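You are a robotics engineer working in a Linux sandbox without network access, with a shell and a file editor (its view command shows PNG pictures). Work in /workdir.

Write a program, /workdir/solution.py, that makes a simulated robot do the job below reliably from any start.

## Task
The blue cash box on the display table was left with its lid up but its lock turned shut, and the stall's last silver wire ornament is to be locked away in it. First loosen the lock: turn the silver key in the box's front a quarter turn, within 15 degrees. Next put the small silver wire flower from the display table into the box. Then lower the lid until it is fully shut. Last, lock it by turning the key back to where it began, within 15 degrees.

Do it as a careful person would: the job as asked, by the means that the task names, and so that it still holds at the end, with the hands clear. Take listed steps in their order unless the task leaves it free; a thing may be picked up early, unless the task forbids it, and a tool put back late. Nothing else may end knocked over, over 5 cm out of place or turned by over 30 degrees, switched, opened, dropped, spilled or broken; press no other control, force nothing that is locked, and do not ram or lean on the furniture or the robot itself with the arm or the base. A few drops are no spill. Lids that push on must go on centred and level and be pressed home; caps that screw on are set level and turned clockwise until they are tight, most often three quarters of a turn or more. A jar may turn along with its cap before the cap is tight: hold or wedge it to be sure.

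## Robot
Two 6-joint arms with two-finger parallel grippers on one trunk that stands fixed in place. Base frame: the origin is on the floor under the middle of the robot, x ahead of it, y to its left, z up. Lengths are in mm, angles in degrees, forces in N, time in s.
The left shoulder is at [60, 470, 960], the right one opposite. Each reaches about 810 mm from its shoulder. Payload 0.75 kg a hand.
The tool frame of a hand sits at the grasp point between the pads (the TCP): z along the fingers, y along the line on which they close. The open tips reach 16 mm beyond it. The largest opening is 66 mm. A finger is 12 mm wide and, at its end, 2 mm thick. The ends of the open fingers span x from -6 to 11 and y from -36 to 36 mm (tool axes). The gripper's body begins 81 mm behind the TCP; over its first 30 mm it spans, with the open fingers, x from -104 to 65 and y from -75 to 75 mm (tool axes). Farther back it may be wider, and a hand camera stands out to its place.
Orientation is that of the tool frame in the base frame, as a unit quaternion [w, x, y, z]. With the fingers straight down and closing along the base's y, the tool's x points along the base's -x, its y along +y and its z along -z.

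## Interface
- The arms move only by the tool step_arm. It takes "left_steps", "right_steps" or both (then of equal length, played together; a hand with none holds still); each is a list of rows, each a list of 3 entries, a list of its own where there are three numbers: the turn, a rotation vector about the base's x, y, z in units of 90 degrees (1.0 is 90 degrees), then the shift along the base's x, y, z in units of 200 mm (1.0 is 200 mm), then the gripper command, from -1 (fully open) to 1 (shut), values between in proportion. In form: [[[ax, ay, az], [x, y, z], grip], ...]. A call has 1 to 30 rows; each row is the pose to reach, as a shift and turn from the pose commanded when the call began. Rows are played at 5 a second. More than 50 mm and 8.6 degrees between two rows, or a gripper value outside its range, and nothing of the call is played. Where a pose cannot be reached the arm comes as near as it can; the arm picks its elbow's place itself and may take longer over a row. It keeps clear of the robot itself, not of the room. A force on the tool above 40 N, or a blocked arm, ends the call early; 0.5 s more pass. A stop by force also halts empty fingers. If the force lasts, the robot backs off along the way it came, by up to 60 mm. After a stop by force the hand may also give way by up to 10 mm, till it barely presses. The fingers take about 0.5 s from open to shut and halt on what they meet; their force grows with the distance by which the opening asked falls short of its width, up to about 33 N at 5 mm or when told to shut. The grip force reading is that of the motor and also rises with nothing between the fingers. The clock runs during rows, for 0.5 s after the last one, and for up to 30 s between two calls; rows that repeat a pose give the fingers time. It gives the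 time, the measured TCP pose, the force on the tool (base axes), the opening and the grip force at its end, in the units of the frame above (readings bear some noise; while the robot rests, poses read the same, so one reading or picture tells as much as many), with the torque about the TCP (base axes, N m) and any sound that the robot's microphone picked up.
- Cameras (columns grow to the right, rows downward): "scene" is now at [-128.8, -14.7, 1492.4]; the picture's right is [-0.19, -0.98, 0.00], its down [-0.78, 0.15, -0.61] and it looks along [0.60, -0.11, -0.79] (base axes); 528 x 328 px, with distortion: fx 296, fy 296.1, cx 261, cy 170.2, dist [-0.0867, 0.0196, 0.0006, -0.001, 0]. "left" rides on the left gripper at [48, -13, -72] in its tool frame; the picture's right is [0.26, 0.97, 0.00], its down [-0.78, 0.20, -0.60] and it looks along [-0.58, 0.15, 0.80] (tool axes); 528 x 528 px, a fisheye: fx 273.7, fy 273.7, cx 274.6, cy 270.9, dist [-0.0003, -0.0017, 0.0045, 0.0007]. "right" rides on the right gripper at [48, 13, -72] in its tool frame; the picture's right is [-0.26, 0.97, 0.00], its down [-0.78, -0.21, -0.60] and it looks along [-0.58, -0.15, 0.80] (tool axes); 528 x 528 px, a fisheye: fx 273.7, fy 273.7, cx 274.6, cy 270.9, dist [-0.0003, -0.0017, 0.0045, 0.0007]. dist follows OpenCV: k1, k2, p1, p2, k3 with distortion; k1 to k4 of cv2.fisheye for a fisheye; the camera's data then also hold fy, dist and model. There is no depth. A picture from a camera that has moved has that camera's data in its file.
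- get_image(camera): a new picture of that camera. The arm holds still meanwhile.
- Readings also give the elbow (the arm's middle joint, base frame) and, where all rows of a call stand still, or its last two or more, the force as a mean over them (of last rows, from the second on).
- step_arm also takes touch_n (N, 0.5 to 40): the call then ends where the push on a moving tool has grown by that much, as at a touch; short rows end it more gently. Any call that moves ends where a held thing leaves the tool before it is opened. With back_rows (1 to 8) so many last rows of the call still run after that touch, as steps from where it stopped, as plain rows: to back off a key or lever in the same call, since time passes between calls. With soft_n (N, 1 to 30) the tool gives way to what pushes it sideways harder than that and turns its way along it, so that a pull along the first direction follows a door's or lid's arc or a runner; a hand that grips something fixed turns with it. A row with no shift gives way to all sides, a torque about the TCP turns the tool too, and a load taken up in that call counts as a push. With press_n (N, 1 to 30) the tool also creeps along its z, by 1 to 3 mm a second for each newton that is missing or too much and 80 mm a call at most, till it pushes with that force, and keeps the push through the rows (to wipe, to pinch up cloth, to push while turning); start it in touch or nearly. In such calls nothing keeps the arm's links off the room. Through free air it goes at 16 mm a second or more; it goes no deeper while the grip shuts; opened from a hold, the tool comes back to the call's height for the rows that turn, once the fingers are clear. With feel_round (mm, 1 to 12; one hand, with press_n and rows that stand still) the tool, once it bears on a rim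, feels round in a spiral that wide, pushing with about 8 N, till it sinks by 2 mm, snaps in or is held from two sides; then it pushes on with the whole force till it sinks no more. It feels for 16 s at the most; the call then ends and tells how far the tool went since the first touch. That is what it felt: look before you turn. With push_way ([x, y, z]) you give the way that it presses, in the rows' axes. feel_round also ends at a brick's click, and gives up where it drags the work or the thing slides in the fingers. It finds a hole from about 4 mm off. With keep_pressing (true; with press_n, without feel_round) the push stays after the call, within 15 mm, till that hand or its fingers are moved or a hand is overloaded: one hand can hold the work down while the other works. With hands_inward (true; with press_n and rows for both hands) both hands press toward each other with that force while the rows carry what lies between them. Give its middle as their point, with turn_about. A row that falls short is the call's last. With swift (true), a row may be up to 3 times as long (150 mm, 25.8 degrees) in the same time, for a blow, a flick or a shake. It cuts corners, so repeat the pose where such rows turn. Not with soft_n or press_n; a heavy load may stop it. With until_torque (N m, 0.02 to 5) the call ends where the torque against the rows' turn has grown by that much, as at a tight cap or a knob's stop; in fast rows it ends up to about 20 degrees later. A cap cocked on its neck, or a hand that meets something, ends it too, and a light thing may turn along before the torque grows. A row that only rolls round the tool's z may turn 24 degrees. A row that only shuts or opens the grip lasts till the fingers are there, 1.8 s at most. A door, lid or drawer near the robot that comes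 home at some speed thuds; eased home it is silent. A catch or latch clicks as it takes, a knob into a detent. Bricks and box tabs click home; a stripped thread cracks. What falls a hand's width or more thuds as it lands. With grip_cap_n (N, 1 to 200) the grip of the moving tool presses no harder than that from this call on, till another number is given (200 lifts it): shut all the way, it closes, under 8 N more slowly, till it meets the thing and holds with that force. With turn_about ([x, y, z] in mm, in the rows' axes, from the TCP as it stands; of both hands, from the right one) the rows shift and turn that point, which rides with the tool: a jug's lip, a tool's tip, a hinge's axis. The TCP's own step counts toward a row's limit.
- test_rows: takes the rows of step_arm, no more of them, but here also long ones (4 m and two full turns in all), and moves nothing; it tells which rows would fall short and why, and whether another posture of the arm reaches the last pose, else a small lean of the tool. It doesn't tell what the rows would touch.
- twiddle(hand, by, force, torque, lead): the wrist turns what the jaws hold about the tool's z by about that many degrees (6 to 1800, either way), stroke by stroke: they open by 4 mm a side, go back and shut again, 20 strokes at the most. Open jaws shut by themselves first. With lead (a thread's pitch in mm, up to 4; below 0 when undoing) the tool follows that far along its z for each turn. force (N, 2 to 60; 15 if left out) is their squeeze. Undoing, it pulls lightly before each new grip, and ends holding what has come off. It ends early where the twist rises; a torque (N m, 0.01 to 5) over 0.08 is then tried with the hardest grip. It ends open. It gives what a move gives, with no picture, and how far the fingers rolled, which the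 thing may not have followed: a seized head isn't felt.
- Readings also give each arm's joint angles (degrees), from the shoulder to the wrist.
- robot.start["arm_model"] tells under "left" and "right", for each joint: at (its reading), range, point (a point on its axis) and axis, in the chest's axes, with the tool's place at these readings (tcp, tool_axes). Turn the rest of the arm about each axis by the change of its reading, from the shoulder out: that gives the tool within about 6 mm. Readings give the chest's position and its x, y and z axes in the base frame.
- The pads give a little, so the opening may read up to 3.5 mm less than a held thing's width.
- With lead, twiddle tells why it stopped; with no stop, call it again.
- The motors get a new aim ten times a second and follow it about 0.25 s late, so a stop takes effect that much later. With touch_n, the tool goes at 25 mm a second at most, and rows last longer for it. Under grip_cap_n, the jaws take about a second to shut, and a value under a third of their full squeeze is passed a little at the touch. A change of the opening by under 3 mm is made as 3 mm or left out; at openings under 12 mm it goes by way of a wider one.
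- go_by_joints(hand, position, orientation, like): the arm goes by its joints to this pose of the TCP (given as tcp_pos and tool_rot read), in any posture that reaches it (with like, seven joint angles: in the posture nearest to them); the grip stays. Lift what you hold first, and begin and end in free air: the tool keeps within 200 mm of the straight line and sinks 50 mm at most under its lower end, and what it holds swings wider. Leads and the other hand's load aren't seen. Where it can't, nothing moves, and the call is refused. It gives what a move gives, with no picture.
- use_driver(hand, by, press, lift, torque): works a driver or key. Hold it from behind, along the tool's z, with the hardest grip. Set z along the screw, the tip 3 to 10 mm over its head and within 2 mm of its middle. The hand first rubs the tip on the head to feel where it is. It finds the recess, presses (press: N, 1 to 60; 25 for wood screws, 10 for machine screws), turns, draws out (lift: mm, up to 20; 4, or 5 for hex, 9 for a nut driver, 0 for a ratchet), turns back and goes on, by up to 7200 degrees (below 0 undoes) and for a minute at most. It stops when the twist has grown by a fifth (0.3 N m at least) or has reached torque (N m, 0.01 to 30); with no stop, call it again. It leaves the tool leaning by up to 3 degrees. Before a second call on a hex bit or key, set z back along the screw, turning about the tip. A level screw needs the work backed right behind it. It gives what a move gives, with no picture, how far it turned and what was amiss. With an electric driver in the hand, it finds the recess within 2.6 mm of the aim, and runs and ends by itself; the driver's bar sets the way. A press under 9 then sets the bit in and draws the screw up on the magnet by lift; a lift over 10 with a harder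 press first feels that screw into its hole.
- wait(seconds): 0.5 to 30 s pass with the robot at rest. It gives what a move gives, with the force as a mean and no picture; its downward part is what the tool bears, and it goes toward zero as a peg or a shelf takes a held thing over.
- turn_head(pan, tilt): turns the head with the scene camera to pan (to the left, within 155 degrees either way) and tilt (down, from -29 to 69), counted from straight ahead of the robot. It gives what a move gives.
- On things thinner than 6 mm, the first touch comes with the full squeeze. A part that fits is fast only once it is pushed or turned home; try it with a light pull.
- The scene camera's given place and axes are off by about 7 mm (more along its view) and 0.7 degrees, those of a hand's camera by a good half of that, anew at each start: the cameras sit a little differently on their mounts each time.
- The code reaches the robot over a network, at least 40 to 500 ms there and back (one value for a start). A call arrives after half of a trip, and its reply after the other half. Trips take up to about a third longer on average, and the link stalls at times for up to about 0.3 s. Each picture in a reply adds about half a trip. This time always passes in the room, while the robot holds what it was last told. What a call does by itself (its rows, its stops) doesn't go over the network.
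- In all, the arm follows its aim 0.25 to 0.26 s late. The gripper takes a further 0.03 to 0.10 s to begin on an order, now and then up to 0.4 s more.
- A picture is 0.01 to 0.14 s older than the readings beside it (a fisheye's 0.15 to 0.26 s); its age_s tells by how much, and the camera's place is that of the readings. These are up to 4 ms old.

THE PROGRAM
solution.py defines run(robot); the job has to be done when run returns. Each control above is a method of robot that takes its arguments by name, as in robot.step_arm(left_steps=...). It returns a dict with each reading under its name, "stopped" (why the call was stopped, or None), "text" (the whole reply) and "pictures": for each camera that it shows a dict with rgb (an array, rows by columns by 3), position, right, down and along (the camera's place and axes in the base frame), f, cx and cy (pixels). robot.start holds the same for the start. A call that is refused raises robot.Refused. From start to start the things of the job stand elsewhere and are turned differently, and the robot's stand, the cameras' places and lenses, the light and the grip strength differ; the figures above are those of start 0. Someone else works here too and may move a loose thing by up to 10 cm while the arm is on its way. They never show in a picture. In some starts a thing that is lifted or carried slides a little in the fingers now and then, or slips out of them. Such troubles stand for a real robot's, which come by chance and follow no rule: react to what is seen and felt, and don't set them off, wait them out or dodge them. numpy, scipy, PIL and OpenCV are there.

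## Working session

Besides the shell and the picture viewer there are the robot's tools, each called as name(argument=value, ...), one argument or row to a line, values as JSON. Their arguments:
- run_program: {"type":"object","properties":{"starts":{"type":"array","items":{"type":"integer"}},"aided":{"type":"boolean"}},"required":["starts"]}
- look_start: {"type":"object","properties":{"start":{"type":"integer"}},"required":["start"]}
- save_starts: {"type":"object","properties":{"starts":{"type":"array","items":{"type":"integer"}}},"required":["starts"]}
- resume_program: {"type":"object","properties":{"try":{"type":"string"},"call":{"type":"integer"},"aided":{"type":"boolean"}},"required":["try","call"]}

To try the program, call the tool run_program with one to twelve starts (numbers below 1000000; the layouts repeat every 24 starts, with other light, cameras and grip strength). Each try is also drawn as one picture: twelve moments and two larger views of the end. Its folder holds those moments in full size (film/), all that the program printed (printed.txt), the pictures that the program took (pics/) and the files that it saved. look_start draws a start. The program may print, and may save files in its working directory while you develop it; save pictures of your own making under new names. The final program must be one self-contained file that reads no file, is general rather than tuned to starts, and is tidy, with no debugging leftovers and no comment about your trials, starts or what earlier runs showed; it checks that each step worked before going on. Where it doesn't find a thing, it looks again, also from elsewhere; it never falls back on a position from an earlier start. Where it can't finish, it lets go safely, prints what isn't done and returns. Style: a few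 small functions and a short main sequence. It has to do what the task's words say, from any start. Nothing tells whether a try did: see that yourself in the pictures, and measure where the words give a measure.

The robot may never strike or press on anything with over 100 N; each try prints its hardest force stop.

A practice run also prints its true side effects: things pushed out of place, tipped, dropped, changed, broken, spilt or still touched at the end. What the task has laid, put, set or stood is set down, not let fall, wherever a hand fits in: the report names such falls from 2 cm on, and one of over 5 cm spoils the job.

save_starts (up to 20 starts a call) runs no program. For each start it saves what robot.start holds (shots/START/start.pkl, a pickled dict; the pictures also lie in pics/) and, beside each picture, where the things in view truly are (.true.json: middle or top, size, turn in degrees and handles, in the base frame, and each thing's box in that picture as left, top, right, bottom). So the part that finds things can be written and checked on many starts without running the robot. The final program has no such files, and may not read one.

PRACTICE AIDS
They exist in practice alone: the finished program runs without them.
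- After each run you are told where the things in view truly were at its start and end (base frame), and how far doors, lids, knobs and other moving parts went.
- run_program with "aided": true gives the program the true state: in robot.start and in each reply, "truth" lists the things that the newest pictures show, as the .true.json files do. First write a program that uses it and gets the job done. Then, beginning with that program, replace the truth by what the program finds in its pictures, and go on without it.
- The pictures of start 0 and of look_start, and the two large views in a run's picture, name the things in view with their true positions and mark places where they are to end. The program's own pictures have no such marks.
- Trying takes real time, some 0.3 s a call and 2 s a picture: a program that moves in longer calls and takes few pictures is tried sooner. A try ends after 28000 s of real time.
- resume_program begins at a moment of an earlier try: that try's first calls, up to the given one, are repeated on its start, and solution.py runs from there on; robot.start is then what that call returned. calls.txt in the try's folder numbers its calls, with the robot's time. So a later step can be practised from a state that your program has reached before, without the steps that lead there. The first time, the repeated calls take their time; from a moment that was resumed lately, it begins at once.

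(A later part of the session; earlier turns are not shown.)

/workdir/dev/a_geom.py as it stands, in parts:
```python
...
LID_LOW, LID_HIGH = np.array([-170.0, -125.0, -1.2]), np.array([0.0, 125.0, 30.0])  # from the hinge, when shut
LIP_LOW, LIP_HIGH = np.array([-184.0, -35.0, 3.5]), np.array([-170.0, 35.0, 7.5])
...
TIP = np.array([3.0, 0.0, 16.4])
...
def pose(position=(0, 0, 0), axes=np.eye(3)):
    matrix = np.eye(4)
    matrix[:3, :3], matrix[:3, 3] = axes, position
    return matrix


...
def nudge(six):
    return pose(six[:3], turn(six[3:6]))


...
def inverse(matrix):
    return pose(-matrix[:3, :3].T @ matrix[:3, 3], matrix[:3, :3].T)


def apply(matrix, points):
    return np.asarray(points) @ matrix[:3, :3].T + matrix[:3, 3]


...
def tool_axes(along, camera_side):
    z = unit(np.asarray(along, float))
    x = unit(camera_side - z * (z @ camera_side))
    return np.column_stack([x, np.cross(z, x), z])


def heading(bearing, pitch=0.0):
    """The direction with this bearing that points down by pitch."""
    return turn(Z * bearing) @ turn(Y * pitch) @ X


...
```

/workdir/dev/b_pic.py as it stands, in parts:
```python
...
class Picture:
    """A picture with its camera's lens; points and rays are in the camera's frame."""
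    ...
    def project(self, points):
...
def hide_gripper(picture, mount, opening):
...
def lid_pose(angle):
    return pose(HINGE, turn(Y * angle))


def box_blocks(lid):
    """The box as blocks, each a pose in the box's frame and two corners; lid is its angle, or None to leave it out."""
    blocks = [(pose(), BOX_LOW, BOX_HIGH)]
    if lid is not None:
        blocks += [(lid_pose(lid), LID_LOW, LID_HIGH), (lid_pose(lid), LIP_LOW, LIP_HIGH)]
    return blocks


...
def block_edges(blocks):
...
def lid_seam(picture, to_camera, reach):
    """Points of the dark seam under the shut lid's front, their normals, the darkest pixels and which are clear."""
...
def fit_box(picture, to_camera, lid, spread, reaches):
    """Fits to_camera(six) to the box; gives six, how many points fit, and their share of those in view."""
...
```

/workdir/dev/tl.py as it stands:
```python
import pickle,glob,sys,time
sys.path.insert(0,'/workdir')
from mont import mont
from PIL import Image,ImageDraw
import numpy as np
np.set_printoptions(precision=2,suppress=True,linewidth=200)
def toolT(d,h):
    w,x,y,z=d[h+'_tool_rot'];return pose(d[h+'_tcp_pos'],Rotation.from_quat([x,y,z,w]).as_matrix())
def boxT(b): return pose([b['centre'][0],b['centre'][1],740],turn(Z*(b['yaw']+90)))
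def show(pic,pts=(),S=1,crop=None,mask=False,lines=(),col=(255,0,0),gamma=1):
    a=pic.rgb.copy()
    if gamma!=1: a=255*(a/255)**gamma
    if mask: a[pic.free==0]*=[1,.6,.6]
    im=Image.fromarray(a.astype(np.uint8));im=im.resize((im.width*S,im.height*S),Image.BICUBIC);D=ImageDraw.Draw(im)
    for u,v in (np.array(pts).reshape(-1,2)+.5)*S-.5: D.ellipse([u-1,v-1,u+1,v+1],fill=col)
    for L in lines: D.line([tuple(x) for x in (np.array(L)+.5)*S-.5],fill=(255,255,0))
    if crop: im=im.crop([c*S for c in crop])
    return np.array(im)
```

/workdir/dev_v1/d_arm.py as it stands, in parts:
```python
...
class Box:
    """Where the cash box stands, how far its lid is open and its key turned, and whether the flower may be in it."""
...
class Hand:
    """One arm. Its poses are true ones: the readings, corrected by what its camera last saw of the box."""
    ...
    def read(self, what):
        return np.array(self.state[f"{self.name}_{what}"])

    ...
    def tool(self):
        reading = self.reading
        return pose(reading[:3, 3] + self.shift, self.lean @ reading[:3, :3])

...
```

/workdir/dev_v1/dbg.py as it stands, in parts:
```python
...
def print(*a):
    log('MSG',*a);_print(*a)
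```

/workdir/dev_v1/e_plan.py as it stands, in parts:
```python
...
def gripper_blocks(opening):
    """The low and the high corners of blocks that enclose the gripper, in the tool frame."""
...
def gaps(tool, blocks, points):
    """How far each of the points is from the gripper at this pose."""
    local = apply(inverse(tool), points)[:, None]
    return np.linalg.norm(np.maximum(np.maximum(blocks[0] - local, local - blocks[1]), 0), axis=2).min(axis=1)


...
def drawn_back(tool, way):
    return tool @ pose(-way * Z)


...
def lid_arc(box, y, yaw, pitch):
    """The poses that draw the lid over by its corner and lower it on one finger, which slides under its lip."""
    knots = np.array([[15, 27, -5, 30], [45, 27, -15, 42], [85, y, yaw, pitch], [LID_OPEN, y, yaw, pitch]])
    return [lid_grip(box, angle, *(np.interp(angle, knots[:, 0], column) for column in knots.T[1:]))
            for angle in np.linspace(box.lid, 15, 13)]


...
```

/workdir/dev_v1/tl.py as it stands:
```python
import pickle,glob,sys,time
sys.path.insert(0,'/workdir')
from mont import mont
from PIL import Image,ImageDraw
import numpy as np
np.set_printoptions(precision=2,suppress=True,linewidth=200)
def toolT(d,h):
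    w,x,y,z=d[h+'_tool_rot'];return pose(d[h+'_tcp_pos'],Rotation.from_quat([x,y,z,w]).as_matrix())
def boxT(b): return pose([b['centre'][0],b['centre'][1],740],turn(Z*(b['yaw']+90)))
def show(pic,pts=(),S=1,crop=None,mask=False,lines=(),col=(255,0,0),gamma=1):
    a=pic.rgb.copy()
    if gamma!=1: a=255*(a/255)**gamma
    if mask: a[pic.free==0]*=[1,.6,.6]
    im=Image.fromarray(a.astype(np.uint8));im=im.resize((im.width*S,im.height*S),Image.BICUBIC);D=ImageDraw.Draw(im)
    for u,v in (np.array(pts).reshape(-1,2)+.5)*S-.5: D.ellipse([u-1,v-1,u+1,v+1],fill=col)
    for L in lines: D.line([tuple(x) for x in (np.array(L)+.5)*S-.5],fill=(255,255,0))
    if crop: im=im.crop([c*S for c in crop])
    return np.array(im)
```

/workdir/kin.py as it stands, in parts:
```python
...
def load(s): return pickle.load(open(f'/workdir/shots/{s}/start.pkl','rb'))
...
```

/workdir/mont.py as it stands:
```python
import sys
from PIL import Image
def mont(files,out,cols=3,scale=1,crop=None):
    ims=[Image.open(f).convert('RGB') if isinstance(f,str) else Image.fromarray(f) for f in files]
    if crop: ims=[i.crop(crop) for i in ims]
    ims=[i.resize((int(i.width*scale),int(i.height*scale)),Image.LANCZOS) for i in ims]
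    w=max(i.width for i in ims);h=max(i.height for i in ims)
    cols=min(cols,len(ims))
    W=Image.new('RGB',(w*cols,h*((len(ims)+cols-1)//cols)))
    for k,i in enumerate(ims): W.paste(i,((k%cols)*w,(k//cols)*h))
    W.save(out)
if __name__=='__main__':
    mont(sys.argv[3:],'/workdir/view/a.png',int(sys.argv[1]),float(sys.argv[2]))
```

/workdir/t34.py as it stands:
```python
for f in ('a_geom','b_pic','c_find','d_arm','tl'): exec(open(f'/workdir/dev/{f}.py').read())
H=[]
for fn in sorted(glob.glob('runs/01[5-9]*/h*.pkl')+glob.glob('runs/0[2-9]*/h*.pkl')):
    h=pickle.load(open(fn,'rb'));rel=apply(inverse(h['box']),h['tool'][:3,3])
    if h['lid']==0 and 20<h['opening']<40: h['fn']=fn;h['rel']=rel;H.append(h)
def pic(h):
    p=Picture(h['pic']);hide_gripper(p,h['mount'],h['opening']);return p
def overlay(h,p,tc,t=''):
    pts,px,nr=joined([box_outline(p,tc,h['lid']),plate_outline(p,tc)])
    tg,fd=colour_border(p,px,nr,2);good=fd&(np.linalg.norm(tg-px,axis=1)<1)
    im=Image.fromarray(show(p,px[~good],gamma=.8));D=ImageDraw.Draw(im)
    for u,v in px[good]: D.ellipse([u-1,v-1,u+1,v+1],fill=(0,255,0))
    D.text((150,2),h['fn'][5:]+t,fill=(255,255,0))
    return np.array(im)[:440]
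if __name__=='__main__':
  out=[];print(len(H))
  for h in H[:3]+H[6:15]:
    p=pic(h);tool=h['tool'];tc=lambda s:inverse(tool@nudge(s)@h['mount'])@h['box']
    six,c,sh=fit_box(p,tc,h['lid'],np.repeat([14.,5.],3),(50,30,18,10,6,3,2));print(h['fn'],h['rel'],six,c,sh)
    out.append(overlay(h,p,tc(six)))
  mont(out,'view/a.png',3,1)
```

View /workdir/view/a.png

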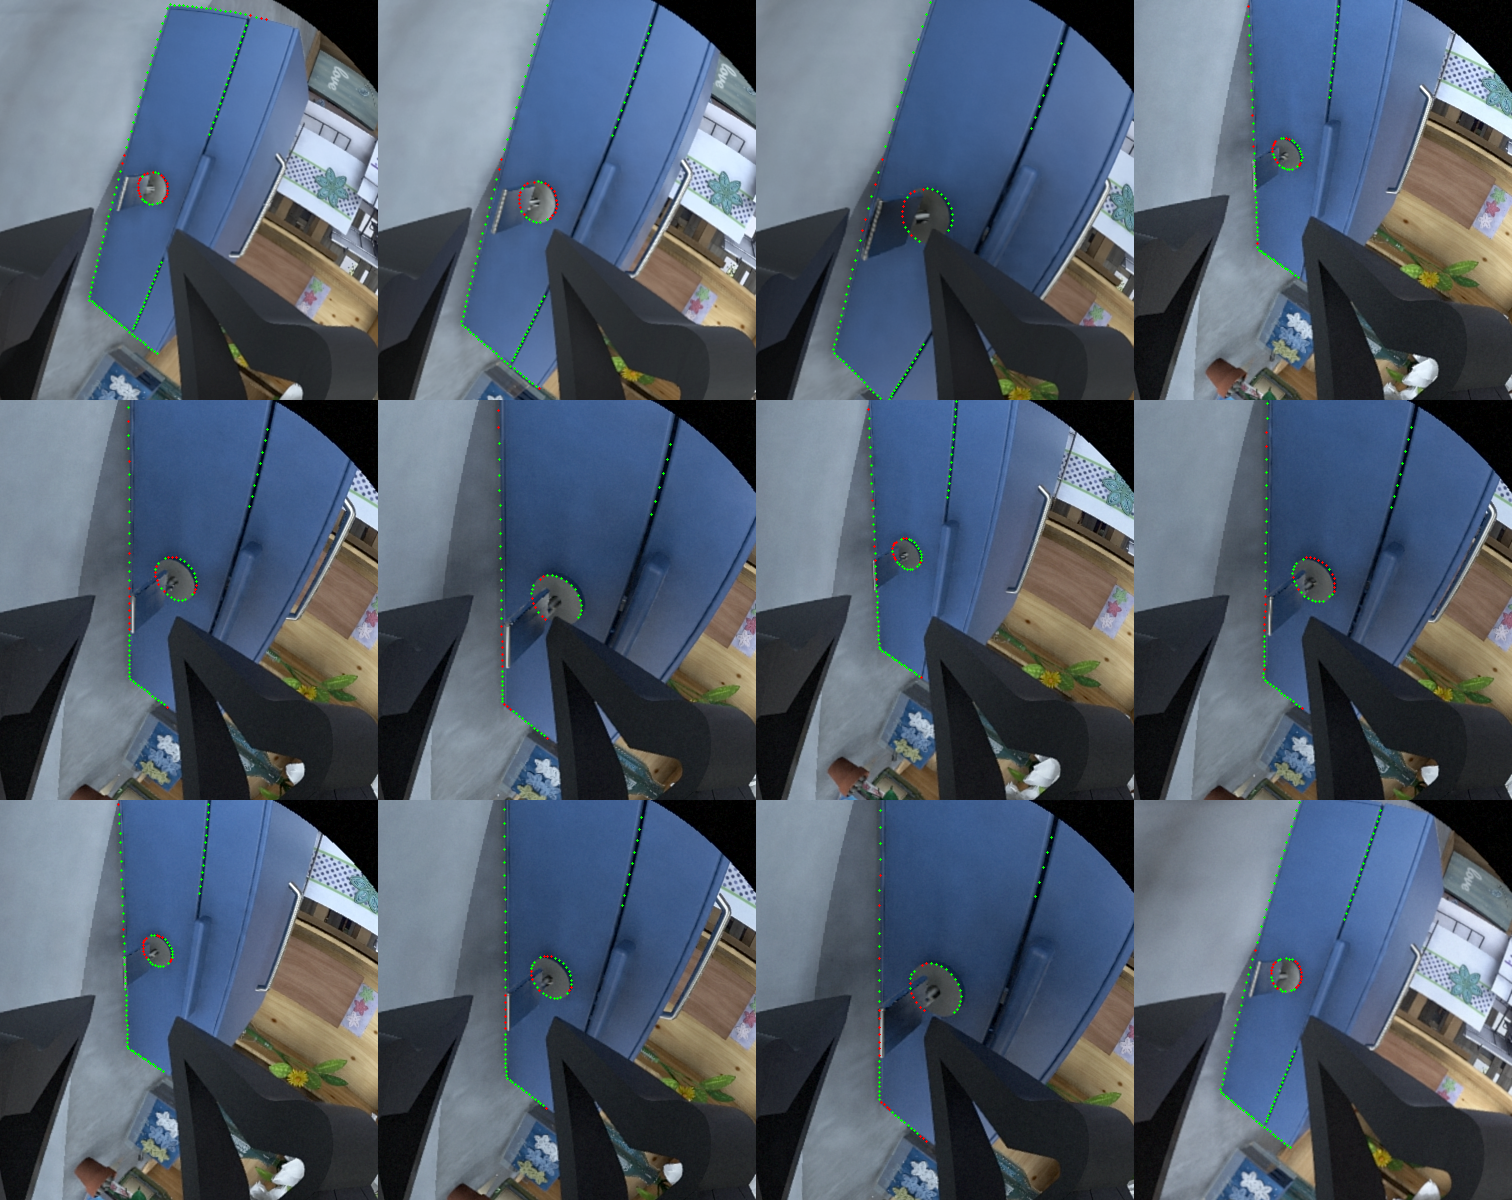

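```bash
cd /workdir; cat > t36.py <<'E'
for f in ('a_geom','b_pic','c_find','d_arm','tl'): exec(open(f'/workdir/dev/{f}.py').read())
np.set_printoptions(precision=1)
from multiprocessing import Pool
def job(fn):
    h=pickle.load(open(fn,'rb'));rel=apply(inverse(h['box']),h['tool'][:3,3])
    if rel[1]<-150 and rel[2]<190: return None
    p=Picture(h['pic']);hide_gripper(p,h['mount'],h['opening']);tool=h['tool'];tc=lambda s:inverse(tool@nudge(s)@h['mount'])@h['box']
    t=time.time()
    a=fit_box(p,tc,h['lid'],np.repeat([6.,2.],3),(18,10,6,3,2));b=fit_box(p,tc,h['lid'],np.repeat([14.,5.],3),(50,30,18,10,6,3,2))
    c=b if b[1]*b[2]>1.1*a[1]*a[2] else a
    seam=lid_seam(p,tc(c[0]),2)[3] if h['lid']==0 else np.zeros(1)
    return fn[5:],h['lid'],round(h['opening']),rel.round(),a,b,c,time.time()-t,seam
with Pool(2) as P: R=[r for r in P.map(job,sorted(sum((glob.glob(f'runs/{a}*/h*.pkl') for a in sys.argv[1:]),[]))) if r]
pickle.dump(R,open('reg.pkl','wb'))
print(len(R),np.mean([r[7] for r in R]),'wide used',sum(r[6] is r[5] for r in R))
for fn,lid,op,rel,a,b,c,t,seam in R:
    if c[2]<0.62 or c[1]*c[2]<35 or (np.linalg.norm(a[0]-b[0])>5 and c is a) or (lid==0 and seam.mean()<.8): print(fn,lid,op,rel,'|',a[0],a[1],round(a[2],2),'|',b[0],b[1],round(b[2],2),'seam',seam.sum(),len(seam))
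E
time OMP_NUM_THREADS=1 python3 t36.py 015 016
```

```text
309 0.11896658098041818 wide used 21
015_start1/h11_right.pkl 105.0 66 [-104. -155.  192.] | [-7.1  6.8 -0.5  0.1  0.9  1.1] 115 0.74 | [-13.6   7.6   0.4   0.4   2.5   1.3] 110 0.71 seam 0.0 1
015_start17/h12_right.pkl 105.0 8 [-43. -83.  41.] | [1.1 0.4 2.8 1.  0.8 0.4] 26 0.96 | [1.1 0.4 2.8 1.  0.8 0.4] 25 0.93 seam 0.0 1
015_start17/h17_left.pkl 105.0 66 [-65.  31. 104.] | [ 6.4  1.8  3.5 -1.3 -2.7 -3.4] 24 0.16 | [ 24.9 -30.1  -6.9 -23.1   2.5   6.6] 33 0.15 seam 0.0 1
015_start17/h18_left.pkl 105.0 66 [-87.  26.  99.] | [ 0.5  3.9  2.4 -0.5 -2.4 -2.5] 36 0.17 | [18.  -1.9 18.5  2.5 -5.6  1.9] 20 0.12 seam 0.0 1
015_start17/h19_left.pkl 105.0 66 [-92.  23.  86.] | [ 0.9  3.   3.3 -1.6 -2.7 -2.3] 39 0.24 | [-3.7 -5.  15.  -3.8 -6.  -3.8] 34 0.24 seam 0.0 1
015_start17/h20_left.pkl 105.0 66 [-123.   23.   87.] | [-1.5  9.9 -1.9  0.7 -0.7 -1.9] 55 0.27 | [-49.5  -1.   33.8   0.5   3.9  -0.1] 26 0.2 seam 0.0 1
016_start48/h09_right.pkl 105.0 66 [-171. -144.   30.] | [ 1.6 -5.   2.2  0.9 -2.7 -0.8] 68 0.79 | [ 3.5 -0.6 18.9  7.8 -5.8 -0.9] 52 0.61 seam 0.0 1
016_start50/h12_right.pkl 105.0 8 [-50. -83.  43.] | [1.9 1.9 2.6 1.6 1.3 0.4] 29 0.97 | [ 9.9  0.3 -1.3  1.9  0.6  0.8] 29 0.97 seam 0.0 1
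016_start50/h17_left.pkl 105.0 66 [-66.  30. 104.] | [-9.  -0.2 -7.8 -1.1 -1.9 -0.8] 31 0.21 | [-40.8 -42.1  15.  -25.2  -6.5   3.5] 34 0.22 seam 0.0 1
016_start50/h18_left.pkl 105.0 66 [-88.  24.  98.] | [ -9.4   7.2 -10.    2.5  -0.2   0.4] 43 0.25 | [ -7.9   6.7 -13.7   1.   -0.2  -0.2] 41 0.22 seam 0.0 1
016_start50/h19_left.pkl 105.0 66 [-91.  23.  90.] | [-5.9  1.1 -8.8  0.2 -2.2 -0.7] 40 0.18 | [-10.9  -0.2   8.4   4.7  -5.9  -3.4] 29 0.22 seam 0.0 1
016_start50/h20_left.pkl 105.0 66 [-122.   26.   84.] | [-10.8   1.9  -9.    1.3  -1.4  -0.9] 67 0.31 | [-57.1  -0.9  19.9   4.5   4.1   0.7] 48 0.37 seam 0.0 1
016_start52/h20_right.pkl 105.0 7 [-26. -76.  42.] | [ 0.5 -0.   1.7 -0.5  0.2  0.2] 20 0.95 | [ 0.6  0.4  2.5 -0.   0.5  0.3] 20 0.95 seam 0.0 1
016_start52/h22_left.pkl 105.0 66 [ 89. 145. 267.] | [ 7.6  4.6 -8.9 -1.4  1.6  6. ] 89 0.74 | [ 0.4 13.6  7.2  1.3  1.9  7. ] 81 0.74 seam 0.0 1
016_start52/h24_left.pkl 105.0 66 [150.  97. 203.] | [ 1.6 -1.   3.2 -0.4 -0.5 -0.1] 54 0.86 | [ 10.2 -10.4  -9.1  -5.3  -8.9   2.3] 27 0.39 seam 0.0 1
016_start52/h25_left.pkl 105.0 66 [-64.  32. 103.] | [ 6.4  0.9  4.8  0.6 -0.  -3.2] 26 0.18 | [-29.8 -37.1  25.  -23.3  -2.2   1.6] 16 0.11 seam 0.0 1
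016_start52/h26_left.pkl 105.0 66 [-88.  28.  98.] | [ 1.1  8.3 12.7  2.2  1.6  1.8] 26 0.16 | [-12.  -28.   30.8 -22.5  -5.4   3.2] 24 0.13 seam 0.0 1
016_start52/h27_left.pkl 105.0 66 [-94.  22.  85.] | [-4.8  9.3 13.9  4.1  0.5 -0.2] 35 0.19 | [-7.9  1.  22.   1.5 -2.  -1.4] 39 0.31 seam 0.0 1
016_start52/h28_left.pkl 105.0 66 [-123.   23.   88.] | [ 7.8 12.8  0.6  1.8  1.4  0.3] 51 0.2 | [-1.7  3.5 25.1  1.6 -3.3 -1.5] 51 0.31 seam 0.0 1
016_start52/h40_left.pkl 0.0 30 [-122.    7.   36.] | [-7.7  4.6  8.9  2.9 -1.  -1.6] 51 0.66 | [-7.7  4.7  9.   3.1 -1.1 -1.7] 51 0.66 seam 5 5
016_start53/h16_right.pkl 105.0 4 [-48. -86.  52.] | [-0.7 -1.   1.5 -0.1 -0.5  0.2] 38 0.83 | [-0.9 -1.1  1.4 -0.1 -0.5  0.2] 39 0.85 seam 0.0 1
016_start53/h20_left.pkl 105.0 66 [146.  68. 202.] | [-0.9 -3.1 -6.7  6.8  2.1 -5.5] 29 0.33 | [-4.3 -4.  -8.9 15.9  6.2 -5.9] 42 0.44 seam 0.0 1
016_start53/h21_left.pkl 105.0 66 [-63.  30. 106.] | [-1.   1.6  3.2 -0.9  2.1  1.9] 28 0.2 | [-13.4 -36.3   4.7 -25.7   2.2   6.8] 35 0.2 seam 0.0 1
016_start53/h22_left.pkl 105.0 66 [-86.  27. 100.] | [-11.2  -6.7  12.2  -3.8   1.3   1.6] 44 0.21 | [-15.4 -19.5  26.1  -8.2  -3.3  -1. ] 32 0.23 seam 0.0 1
016_start53/h23_left.pkl 105.0 64 [-89.  21.  99.] | [-1.8 -1.5  1.6 -3.5  2.   1.6] 36 0.17 | [  0.9 -15.9  23.2  -5.   -5.   -2.1] 40 0.28 seam 0.0 1
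016_start53/h24_left.pkl 105.0 66 [-129.   27.   70.] | [ 2.5 -1.9  8.1 -1.9 -0.8  0.5] 76 0.37 | [-67.   -8.6  59.5  -4.1   0.1   0.8] 74 0.6 seam 0.0 1
016_start55/h12_right.pkl 105.0 8 [-45. -84.  43.] | [1.5 1.7 2.9 0.8 0.8 0.6] 26 1.0 | [1.8 1.7 2.9 0.8 0.9 0.6] 26 1.0 seam 0.0 1
016_start55/h14_left.pkl 105.0 66 [ 93. 110. 284.] | [11.2  5.3 -7.4 -0.3  0.5  2.6] 112 0.74 | [13.8 -0.8 -8.3 -1.8  0.2  2.1] 98 0.71 seam 0.0 1
016_start55/h16_left.pkl 105.0 66 [147.  91. 201.] | [-0.7  2.1 -1.6  0.2  0.3 -0.1] 80 0.62 | [ -2.5   7.2 -16.    2.6   3.3  -1.4] 54 0.48 seam 0.0 1
016_start55/h17_left.pkl 105.0 66 [-67.  31. 104.] | [ 1.2  0.2  0.7  0.3 -1.3 -1.4] 30 0.2 | [-15.  -11.2  14.6  -0.6  -3.8  -4.5] 25 0.14 seam 0.0 1
016_start55/h18_left.pkl 105.0 66 [-86.  27.  97.] | [-9.8 -0.5  3.8  0.8 -0.5 -0.8] 43 0.2 | [ -3.9 -11.7  16.2  -1.6  -6.3  -4.8] 36 0.26 seam 0.0 1
016_start55/h19_left.pkl 105.0 66 [-93.  21.  89.] | [-11.    3.3  -0.1   1.7   1.5   0.9] 40 0.2 | [-11.6  -8.5  16.5  -0.4  -4.1  -2.1] 36 0.26 seam 0.0 1
016_start55/h20_left.pkl 105.0 66 [-123.   25.   84.] | [-7.4  5.1 -2.6  2.4  0.9  0.2] 68 0.31 | [-6.8  6.  12.6  6.5 -4.  -2. ] 54 0.3 seam 0.0 1
016_start56/h15_right.pkl 105.0 8 [-49. -85.  46.] | [1.1 1.4 1.7 0.4 0.5 0.2] 28 1.0 | [-0.5  1.6  2.4  0.3  0.6  0.1] 27 0.96 seam 0.0 1
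016_start56/h18_left.pkl 105.0 66 [120. 111. 238.] | [ 1.2 -2.4  1.1 -1.2 -0.8 -0. ] 78 0.61 | [ 1.1 -2.5  1.  -1.3 -0.7 -0.1] 79 0.63 seam 0.0 1
016_start56/h20_left.pkl 105.0 66 [-65.  29. 104.] | [ 7.8  5.5  6.9  0.2 -1.8 -3.6] 21 0.15 | [-38.3 -38.8  21.  -28.5  -3.    2.3] 29 0.2 seam 0.0 1
016_start56/h21_left.pkl 105.0 66 [-88.  26.  98.] | [-6.2  4.9  9.8 -0.3 -0.5 -1.9] 31 0.18 | [-16.7 -31.8  22.  -26.1  -4.7   2.4] 57 0.28 seam 0.0 1
016_start56/h22_left.pkl 105.0 66 [-90.  26.  86.] | [-3.7  6.1  8.  -0.6 -0.8 -1.9] 35 0.22 | [ 1.8 -4.9 18.7 -3.8 -5.5 -4.4] 42 0.28 seam 0.0 1
016_start56/h23_left.pkl 105.0 66 [-123.   21.   88.] | [-1.3 13.9 14.2  4.7 -2.9 -3.3] 48 0.21 | [-9.4  1.7 18.4 -2.2 -3.  -2.6] 57 0.32 seam 0.0 1
016_start58/h20_left.pkl 105.0 66 [-65.  27. 106.] | [ 2.7 -0.9  4.2  2.6 -0.1 -0.3] 32 0.24 | [-8.4 -6.9  8.3  0.7 -0.6 -1.7] 30 0.23 seam 0.0 1
016_start58/h21_left.pkl 105.0 66 [-86.  28.  96.] | [ 3.8 -3.1  5.4  2.  -1.5 -1.1] 39 0.19 | [ -7.8 -10.8  14.7   0.6  -2.3  -1.2] 15 0.11 seam 0.0 1
016_start58/h22_left.pkl 105.0 66 [-93.  20.  88.] | [-4.2 -1.   4.9  2.   0.8  0.3] 45 0.3 | [ 13.2 -13.4  17.7  -2.1  -7.   -3.3] 44 0.28 seam 0.0 1
016_start58/h23_left.pkl 105.0 66 [-123.   25.   86.] | [ 5.7  5.3 -1.6  4.1  0.9  0.1] 67 0.32 | [-51.4 -22.1  41.6 -12.8   1.    1.2] 73 0.41 seam 0.0 1
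016_start71/h07_right.pkl 105.0 66 [-153.   -7.   63.] | [-0.1  1.4 -2.4  1.   0.3 -0.1] 101 0.62 | [-0.1  1.3 -2.3  1.   0.3 -0.1] 98 0.6 seam 0.0 1
real	0m27.299s
user	0m50.875s
sys	0m1.618s
```

```bash
cd /workdir; cat > t37.py <<'E'
for f in ('a_geom','b_pic','c_find','d_arm','e_plan'): exec(open(f'/workdir/dev_v1/{f}.py').read())
exec(open('dev/tl.py').read())
from kin import load,truth
np.set_printoptions(precision=0)
class R: pass
r=R();r.start=load(0)
box=Box(r);box.pose=pose();L=Hand(r,'left',box)
E=block_edges([(pose(),LID_LOW,LID_HIGH),(pose(),LIP_LOW,LIP_HIGH)])[0]
for w in [(70, -20, 55),(95,-20,55), (100, -30, 48),(105,-40,40), (108, -50, 30), (110, -55, 20)]:
    arc=lid_arc(box,*w);A=np.linspace(105,15,13);loc=[inverse(lid_pose(a))@t for a,t in zip(A,arc)]
    tips=np.array([apply(t,[TIP+33*Y,TIP-33*Y]) for t in loc])
    print(w,'\n gap',np.array([gaps(t,gripper_blocks(66),E).min() for t in loc]),'\n outer',tips[:,0,0]+170,125-tips[:,0,1],tips[:,0,2],'\n inner',tips[:,1,0]+170,125-tips[:,1,1],tips[:,1,2])
E
python3 t37.py; grep -h plan_lid runs/01[3-6]*/printed.txt | sort | uniq -c; grep -A22 "plan_lid" runs/016_start53/printed.txt | grep -v TRUTH | cut -c1-220
```

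```text
(70, -20, 55) 
 gap [16. 15. 14. 14. 14. 14. 14. 14. 14. 14. 14. 14. 14.] 
 outer [ 0.  5. 10. 15. 18. 21. 24. 27. 29. 32. 34. 35. 37.] [ 52.  53.  54.  58.  67.  75.  84.  92. 101. 100. 100.  99.  98.] [57. 57. 56. 54. 53. 51. 50. 47. 45. 43. 40. 38. 35.] 
 inner [47. 46. 45. 43. 41. 39. 37. 34. 32. 29. 26. 23. 20.] [ 66.  64.  63.  64.  72.  79.  86.  94. 101. 100.  99.  98.  97.] [ 12.   6.   0.  -5.  -8. -12. -15. -18. -21. -23. -25. -27. -29.]
(95, -20, 55) 
 gap [16. 15. 15. 14. 14. 14. 14. 14. 14. 14. 14. 14. 14.] 
 outer [ 0.  5. 10. 15. 18. 21. 24. 27. 29. 32. 34. 35. 37.] [ 27.  28.  29.  35.  48.  61.  74.  88. 101. 100. 100.  99.  98.] [57. 57. 56. 54. 53. 51. 50. 47. 45. 43. 40. 38. 35.] 
 inner [47. 46. 45. 43. 41. 39. 37. 34. 32. 29. 26. 23. 20.] [ 41.  39.  38.  41.  53.  65.  77.  89. 101. 100.  99.  98.  97.] [ 12.   6.   0.  -5.  -8. -12. -15. -18. -21. -23. -25. -27. -29.]
(100, -30, 48) 
 gap [12. 12. 12. 13. 13. 13. 14. 14. 14. 14. 14. 14. 14.] 
 outer [-0.  4.  8. 13. 16. 19. 23. 26. 29. 32. 34. 35. 37.] [ 22.  24.  26.  31.  46.  60.  74.  87. 101. 100. 100.  99.  98.] [57. 57. 56. 55. 54. 52. 50. 48. 45. 43. 40. 38. 35.] 
 inner [43. 44. 43. 42. 41. 40. 38. 35. 32. 29. 26. 23. 20.] [ 47.  44.  41.  44.  55.  66.  78.  89. 101. 100.  99.  98.  97.] [ 13.   8.   2.  -2.  -6. -10. -14. -18. -21. -23. -25. -27. -29.]
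(105, -40, 40) 
 gap [ 9. 10. 11. 10. 11. 12. 13. 14. 14. 14. 14. 14. 14.] 
 outer [ 2.  5.  8. 11. 14. 18. 22. 25. 29. 32. 34. 35. 37.] [ 18.  20.  22.  29.  44.  58.  73.  87. 101. 100. 100.  99.  98.] [57. 57. 56. 55. 54. 53. 51. 48. 45. 43. 40. 38. 35.] 
 inner [35. 38. 39. 39. 40. 40. 38. 35. 32. 29. 26. 23. 20.] [ 53.  49.  46.  47.  57.  68.  78.  90. 101. 100.  99.  98.  97.] [ 12.   8.   3.  -1.  -5.  -9. -13. -17. -21. -23. -25. -27. -29.]
(108, -50, 30) 
 gap [ 7.  9. 10.  9.  7. 10. 12. 14. 14. 14. 14. 14. 14.] 
 outer [ 4.  6.  8. 10. 12. 16. 20. 25. 29. 32. 34. 35. 37.] [ 19.  20.  22.  29.  43.  58.  73.  87. 101. 100. 100.  99.  98.] [57. 57. 56. 55. 55. 54. 52. 49. 45. 43. 40. 38. 35.] 
 inner [24. 28. 30. 33. 36. 38. 38. 36. 32. 29. 26. 23. 20.] [ 58.  55.  52.  53.  63.  71.  81.  90. 101. 100.  99.  98.  97.] [  8.   5.   1.  -2.  -3.  -7. -11. -16. -21. -23. -25. -27. -29.]
(110, -55, 20) 
 gap [ 3.  5.  9.  8.  4.  8. 12. 13. 14. 14. 14. 14. 14.] 
 outer [ 4.  5.  7.  8. 10. 13. 18. 24. 29. 32. 34. 35. 37.] [ 21.  22.  23.  28.  42.  57.  72.  87. 101. 100. 100.  99.  98.] [57. 56. 56. 56. 55. 55. 53. 50. 45. 43. 40. 38. 35.] 
 inner [14. 18. 21. 25. 32. 37. 38. 36. 32. 29. 26. 23. 20.] [ 60.  58.  55.  58.  67.  75.  82.  91. 101. 100.  99.  98.  97.] [  4.   2.   0.  -1.  -2.  -4.  -9. -15. -21. -23. -25. -27. -29.]
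      2   > plan_lid (100, -30, 48)
      1   > plan_lid (105, -40, 40)
      1   > plan_lid (70, -20, 55)
      3   > plan_lid (95, -20, 55)
  > plan_lid (70, -20, 55)
  [106.5] l go_by_joints  box-rel [ 84.   88.5 280.3] q [ 24.  30.  61. -16.  60. -31.] w 65.5 0.0 F [-20.   7.  -4.] M [0.  0.3 0.1]  
  [107.3] l step_arm  box-rel [ 93.6  86.2 283.9] q [ 24.  31.  59. -16.  58. -32.] w 65.5 0.0 F [-20.   9.  -5.] M [0.  0.4 0.1]  
  photo 18
    fit [15.7  7.5 -4.2  2.3 -1.2 -1.3] 89 0.68
  locate True (array([581.5, 156.2, 740. ]), np.float64(21.2)) 105.0
    fit [15.7  8.  -3.8  2.4 -1.1 -1.2] 87 0.67
  [109.5] l step_arm  box-rel [ 95.3  86.  282.2] q [ 26.  34.  56. -21.  60. -29.] w 65.5 0.0 F [-20.  11.  -6.] M [-0.2 -0.2 -0.1]  
  [110.6] l step_arm  box-rel [120.   76.5 242. ] q [ 25.  40.  52. -21.  57. -29.] w 65.5 0.0 F [-14.   6.  -0.] M [0.2 0.2 0.1]  
  photo 19
    fit [-0.6 -2.5 -4.3  3.2  2.4 -2. ] 141 0.87
  [111.6] l step_arm  box-rel [119.9  75.9 237.5] q [ 25.  39.  56. -23.  50. -28.] w 65.5 0.0 F [ 27. -13.   2.] M [-0.   0.3  0.1]  
  [113.0] l step_arm  box-rel [145.7  68.2 202.1] q [ 23.  46.  50. -23.  48. -29.] w 65.5 0.0 F [-25.  11.  -2.] M [0.2 0.2 0.1]  
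  photo 20
  [118.5] l step_arm  box-rel [-62.8  30.2 105.8] q [ 53.  44.  91. -88.  58.  38.] w 65.8 1.4 F [-8. 13.  5.] M [-0.2  0.2 -0.2]  
  photo 21
  [120.5] l step_arm  box-rel [-86.   26.7 100.4] q [ 56.  46.  90. -85.  61.  39.] w 65.5 0.4 F [-8. 16.  7.] M [ 0.1  0.  -0.3]  
  photo 22
```

```bash
cd /workdir; grep -A32 "plan_lid" runs/016_start53/printed.txt | grep TRUTH | sed 's/.*ox lid/lid/' | cut -c1-30; cat > t38.py <<'E'
exec(open('t34.py').read().split("H=[]")[0])
out=[]
for fn in ('016_start53/h19_left','016_start53/h20_left','016_start55/h16_left','016_start52/h24_left','016_start50/h16_left','016_start58/h19_left'):
    h=pickle.load(open(f'runs/{fn}.pkl','rb'));p=Picture(h['pic']);hide_gripper(p,h['mount'],h['opening']);tool=h['tool']
    tc=lambda s:inverse(tool@nudge(s)@h['mount'])@h['box']
    six,c,sh=fit_box(p,tc,h['lid'],np.repeat([6.,2.],3),(18,10,6,3,2))
    t=inverse(lid_pose(105))@inverse(h['box'])@tool@nudge(six);print(fn,six,c,sh,apply(t,[TIP+33*Y,TIP-33*Y])+[170,0,0])
    out.append(show(p,p.project(apply(tc(six),block_edges(box_blocks(105)[1:])[0])),gamma=.8))
mont(out,'view/a.png',3,1)
E
python3 t38.py
```

```text
lid': [105.0], ' roses': [[585
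lid': [105.0], ' roses': [[585
lid': [105.0], ' roses': [[585
lid': [4.8], ' roses': [[538.0
lid': [1.0], ' roses': [[538.0
lid': [0.8], ' roses': [[585.0
lid': [-0.0], ' roses': [[585.
lid': [-0.0], ' roses': [[585.
016_start53/h19_left [-0.61 -2.59 -4.42  3.14  2.38 -2.03] 138 0.8466257668711656 [[-31.22  83.98  15.1 ]
 [ 12.09  68.66 -32.28]]
016_start53/h20_left [-0.88 -3.08 -6.7   6.8   2.14 -5.51] 29 0.32954545454545453 [[ 2.42 77.   48.62]
 [41.27 58.34 -1.35]]
016_start55/h16_left [-0.69  2.1  -1.57  0.23  0.27 -0.11] 80 0.6201550387596899 [[-1.79 97.52 56.91]
 [44.21 83.17 11.81]]
016_start52/h24_left [ 1.61 -0.97  3.21 -0.35 -0.49 -0.1 ] 54 0.8571428571428571 [[  5.15 107.34  60.63]
 [ 38.29  71.84  15.93]]
016_start50/h16_left [ 0.76 -2.08  2.14  0.    0.26 -0.28] 83 0.7280701754385965 [[  6.04 100.39  56.04]
 [ 52.06  85.77  11.05]]
016_start58/h19_left [-1.47 -0.24 -1.09 -2.28 -0.04 -0.7 ] 67 0.8271604938271605 [[  0.05 104.66  54.98]
 [ 43.7   77.93  13.3 ]]
```

View /workdir/view/a.png

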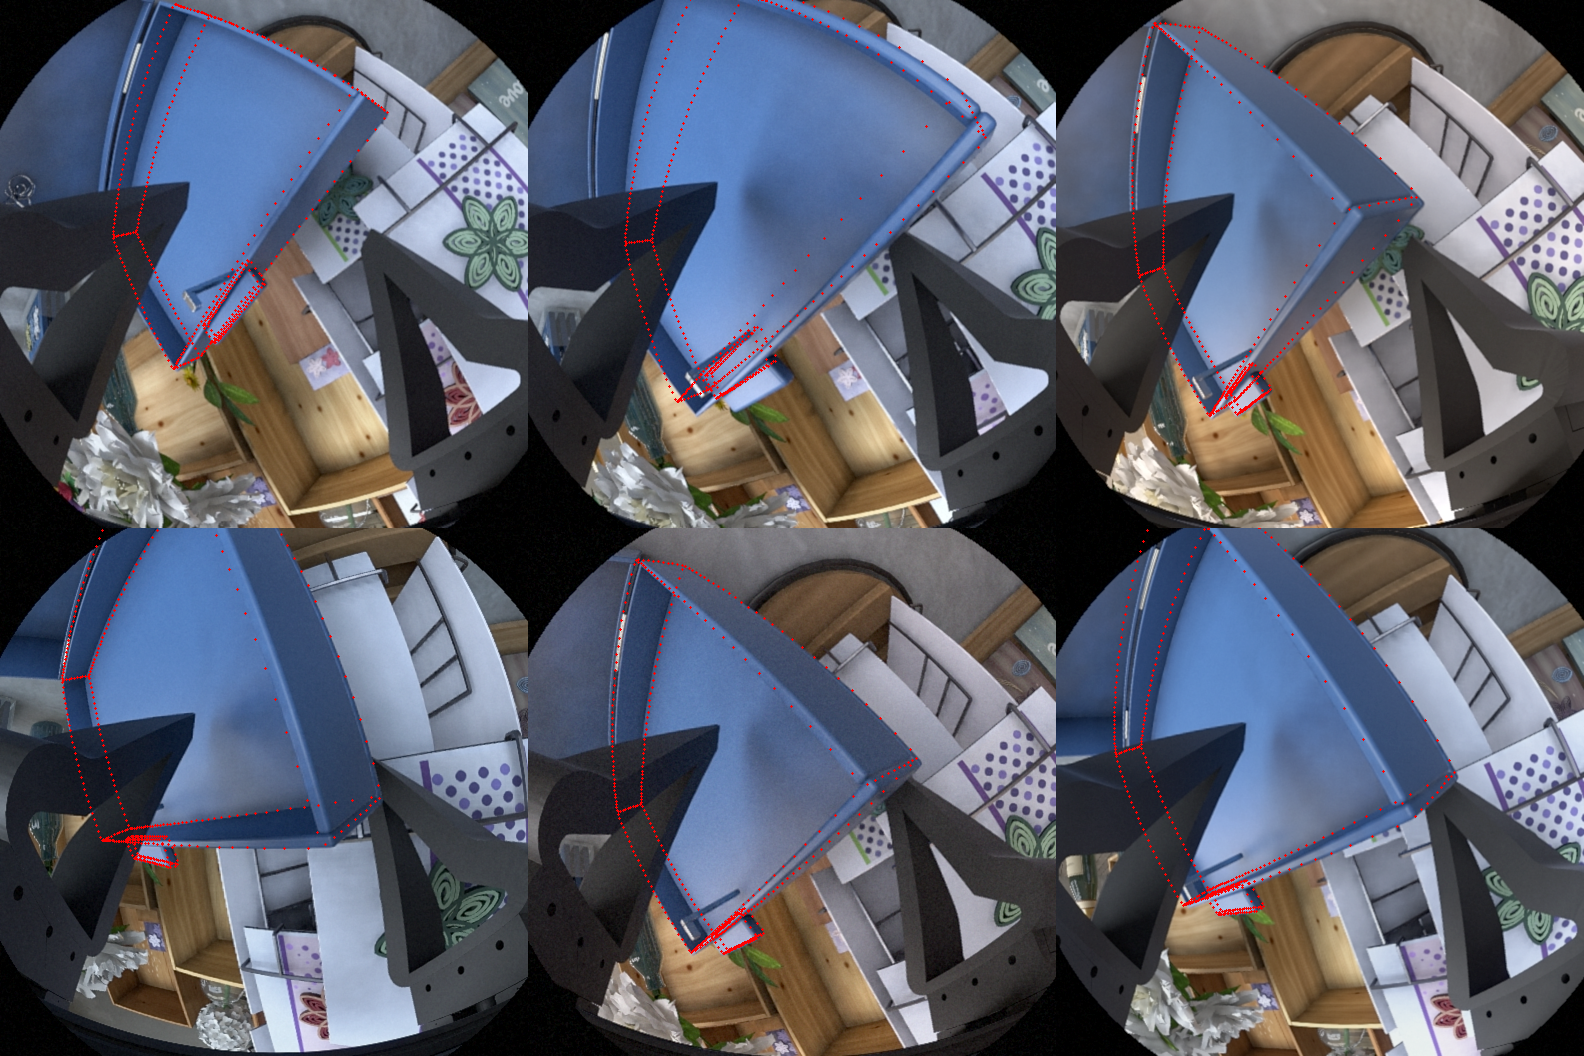

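```bash
cd /workdir; cat > t39.py <<'E'
for f in ('a_geom','b_pic','c_find','d_arm','e_plan','tl'): exec(open(f'/workdir/dev/{f}.py').read())
from kin import load,truth
np.set_printoptions(precision=0)
E=block_edges([(pose(),LID_LOW,LID_HIGH),(pose(),LIP_LOW,LIP_HIGH)])[0];BL=gripper_blocks(66)
def lid_grip(angle,depth,y,height,yaw,pitch):
    lid, along = lid_pose(angle), heading(yaw, pitch)
    return pose(apply(lid,[LID_LOW[0]+depth,y,height]),tool_axes(along,np.cross(lid[:3,2],along)))@pose(-TIP)
def geo(angle,*w,back=False):
    t=inverse(lid_pose(angle))@lid_grip(angle,*w);tips=apply(t,[TIP+33*Y,TIP-33*Y])
    g=min(gaps(drawn_back(t,b),BL,E).min() for b in ((0,15,30,50) if back else (0,)))
    return g,(tips[:,0]+170).min(),125-tips[:,1].max(),tips[0,2],tips[1,2]
if __name__=='__main__':
 for angle,L in ((105,[(-20,55),(-30,48),(-40,40),(-50,32),(-60,25),(-45,25),(-70,30),(-70,15),(-55,10),(-35,10)]),(80,[(-20,50),(-30,45),(-45,42),(-55,40)]),(45,[(-15,42),(-30,42),(-45,40),(-55,38)]),(15,[(-5,30),(-20,30),(-35,30),(-48,30)])):
  for yaw,pitch in L:
    def cost(x):
        g,d,s,zo,zi=geo(angle,*x,yaw,pitch,back=angle==105)
        return -min(g+3,d-2,s-3,zo-35,16)+0.1*zo*(angle==105)-0.03*x[1]+0.03*x[0]
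    r=differential_evolution(cost,[(10,70),(60,115) if angle>50 else (26.9,27),(0,45)],seed=0,maxiter=25,popsize=8,polish=False)
    print(angle,yaw,pitch,r.x,np.array(geo(angle,*r.x,yaw,pitch,back=angle==105)))
E
python3 t39.py
```

```text
105 -20 55 [ 39. 100.  44.] [11. 15. 18. 66. 21.]
105 -30 48 [36. 97. 45.] [10. 15. 16. 67. 23.]
105 -40 40 [32. 91. 45.] [10. 15. 16. 67. 22.]
105 -50 32 [31. 88. 42.] [12. 20. 18. 67. 18.]
105 -60 25 [29. 89. 34.] [13. 22. 19. 62.  6.]
105 -45 25 [29. 87. 45.] [10. 21. 16. 67. 22.]
105 -70 30 [24. 93. 26.] [13. 18. 20. 56. -4.]
105 -70 15 [20. 93. 23.] [13. 18. 19. 53. -7.]
105 -55 10 [29. 86. 34.] [13. 28. 19. 61.  7.]
105 -35 10 [29. 85. 45.] [ 7. 27. 13. 64. 26.]
80 -20 50 [ 35. 102.  29.] [15. 20. 19. 59.  0.]
80 -30 45 [ 33. 100.  33.] [13. 19. 19. 62.  4.]
80 -45 42 [30. 98. 28.] [15. 19. 19. 58. -2.]
80 -55 40 [26. 98. 25.] [14. 18. 20. 56. -6.]
45 -15 42 [19. 27. 18.] [ 14.  18.  98.  51. -15.]
45 -30 42 [19. 27. 18.] [ 13.  19.  98.  51. -15.]
45 -45 40 [19. 27. 17.] [ 12.  17.  97.  50. -16.]
45 -55 38 [14. 27. 23.] [  6.  11.  96.  56. -10.]
15 -5 30 [24. 27. 16.] [ 10.  15.  97.  48. -16.]
15 -20 30 [23. 27. 16.] [  9.  14.  95.  47. -16.]
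15 -35 30 [22. 27. 15.] [  8.  13.  93.  46. -17.]
15 -48 30 [15. 27. 21.] [  2.   7.  91.  52. -10.]
```

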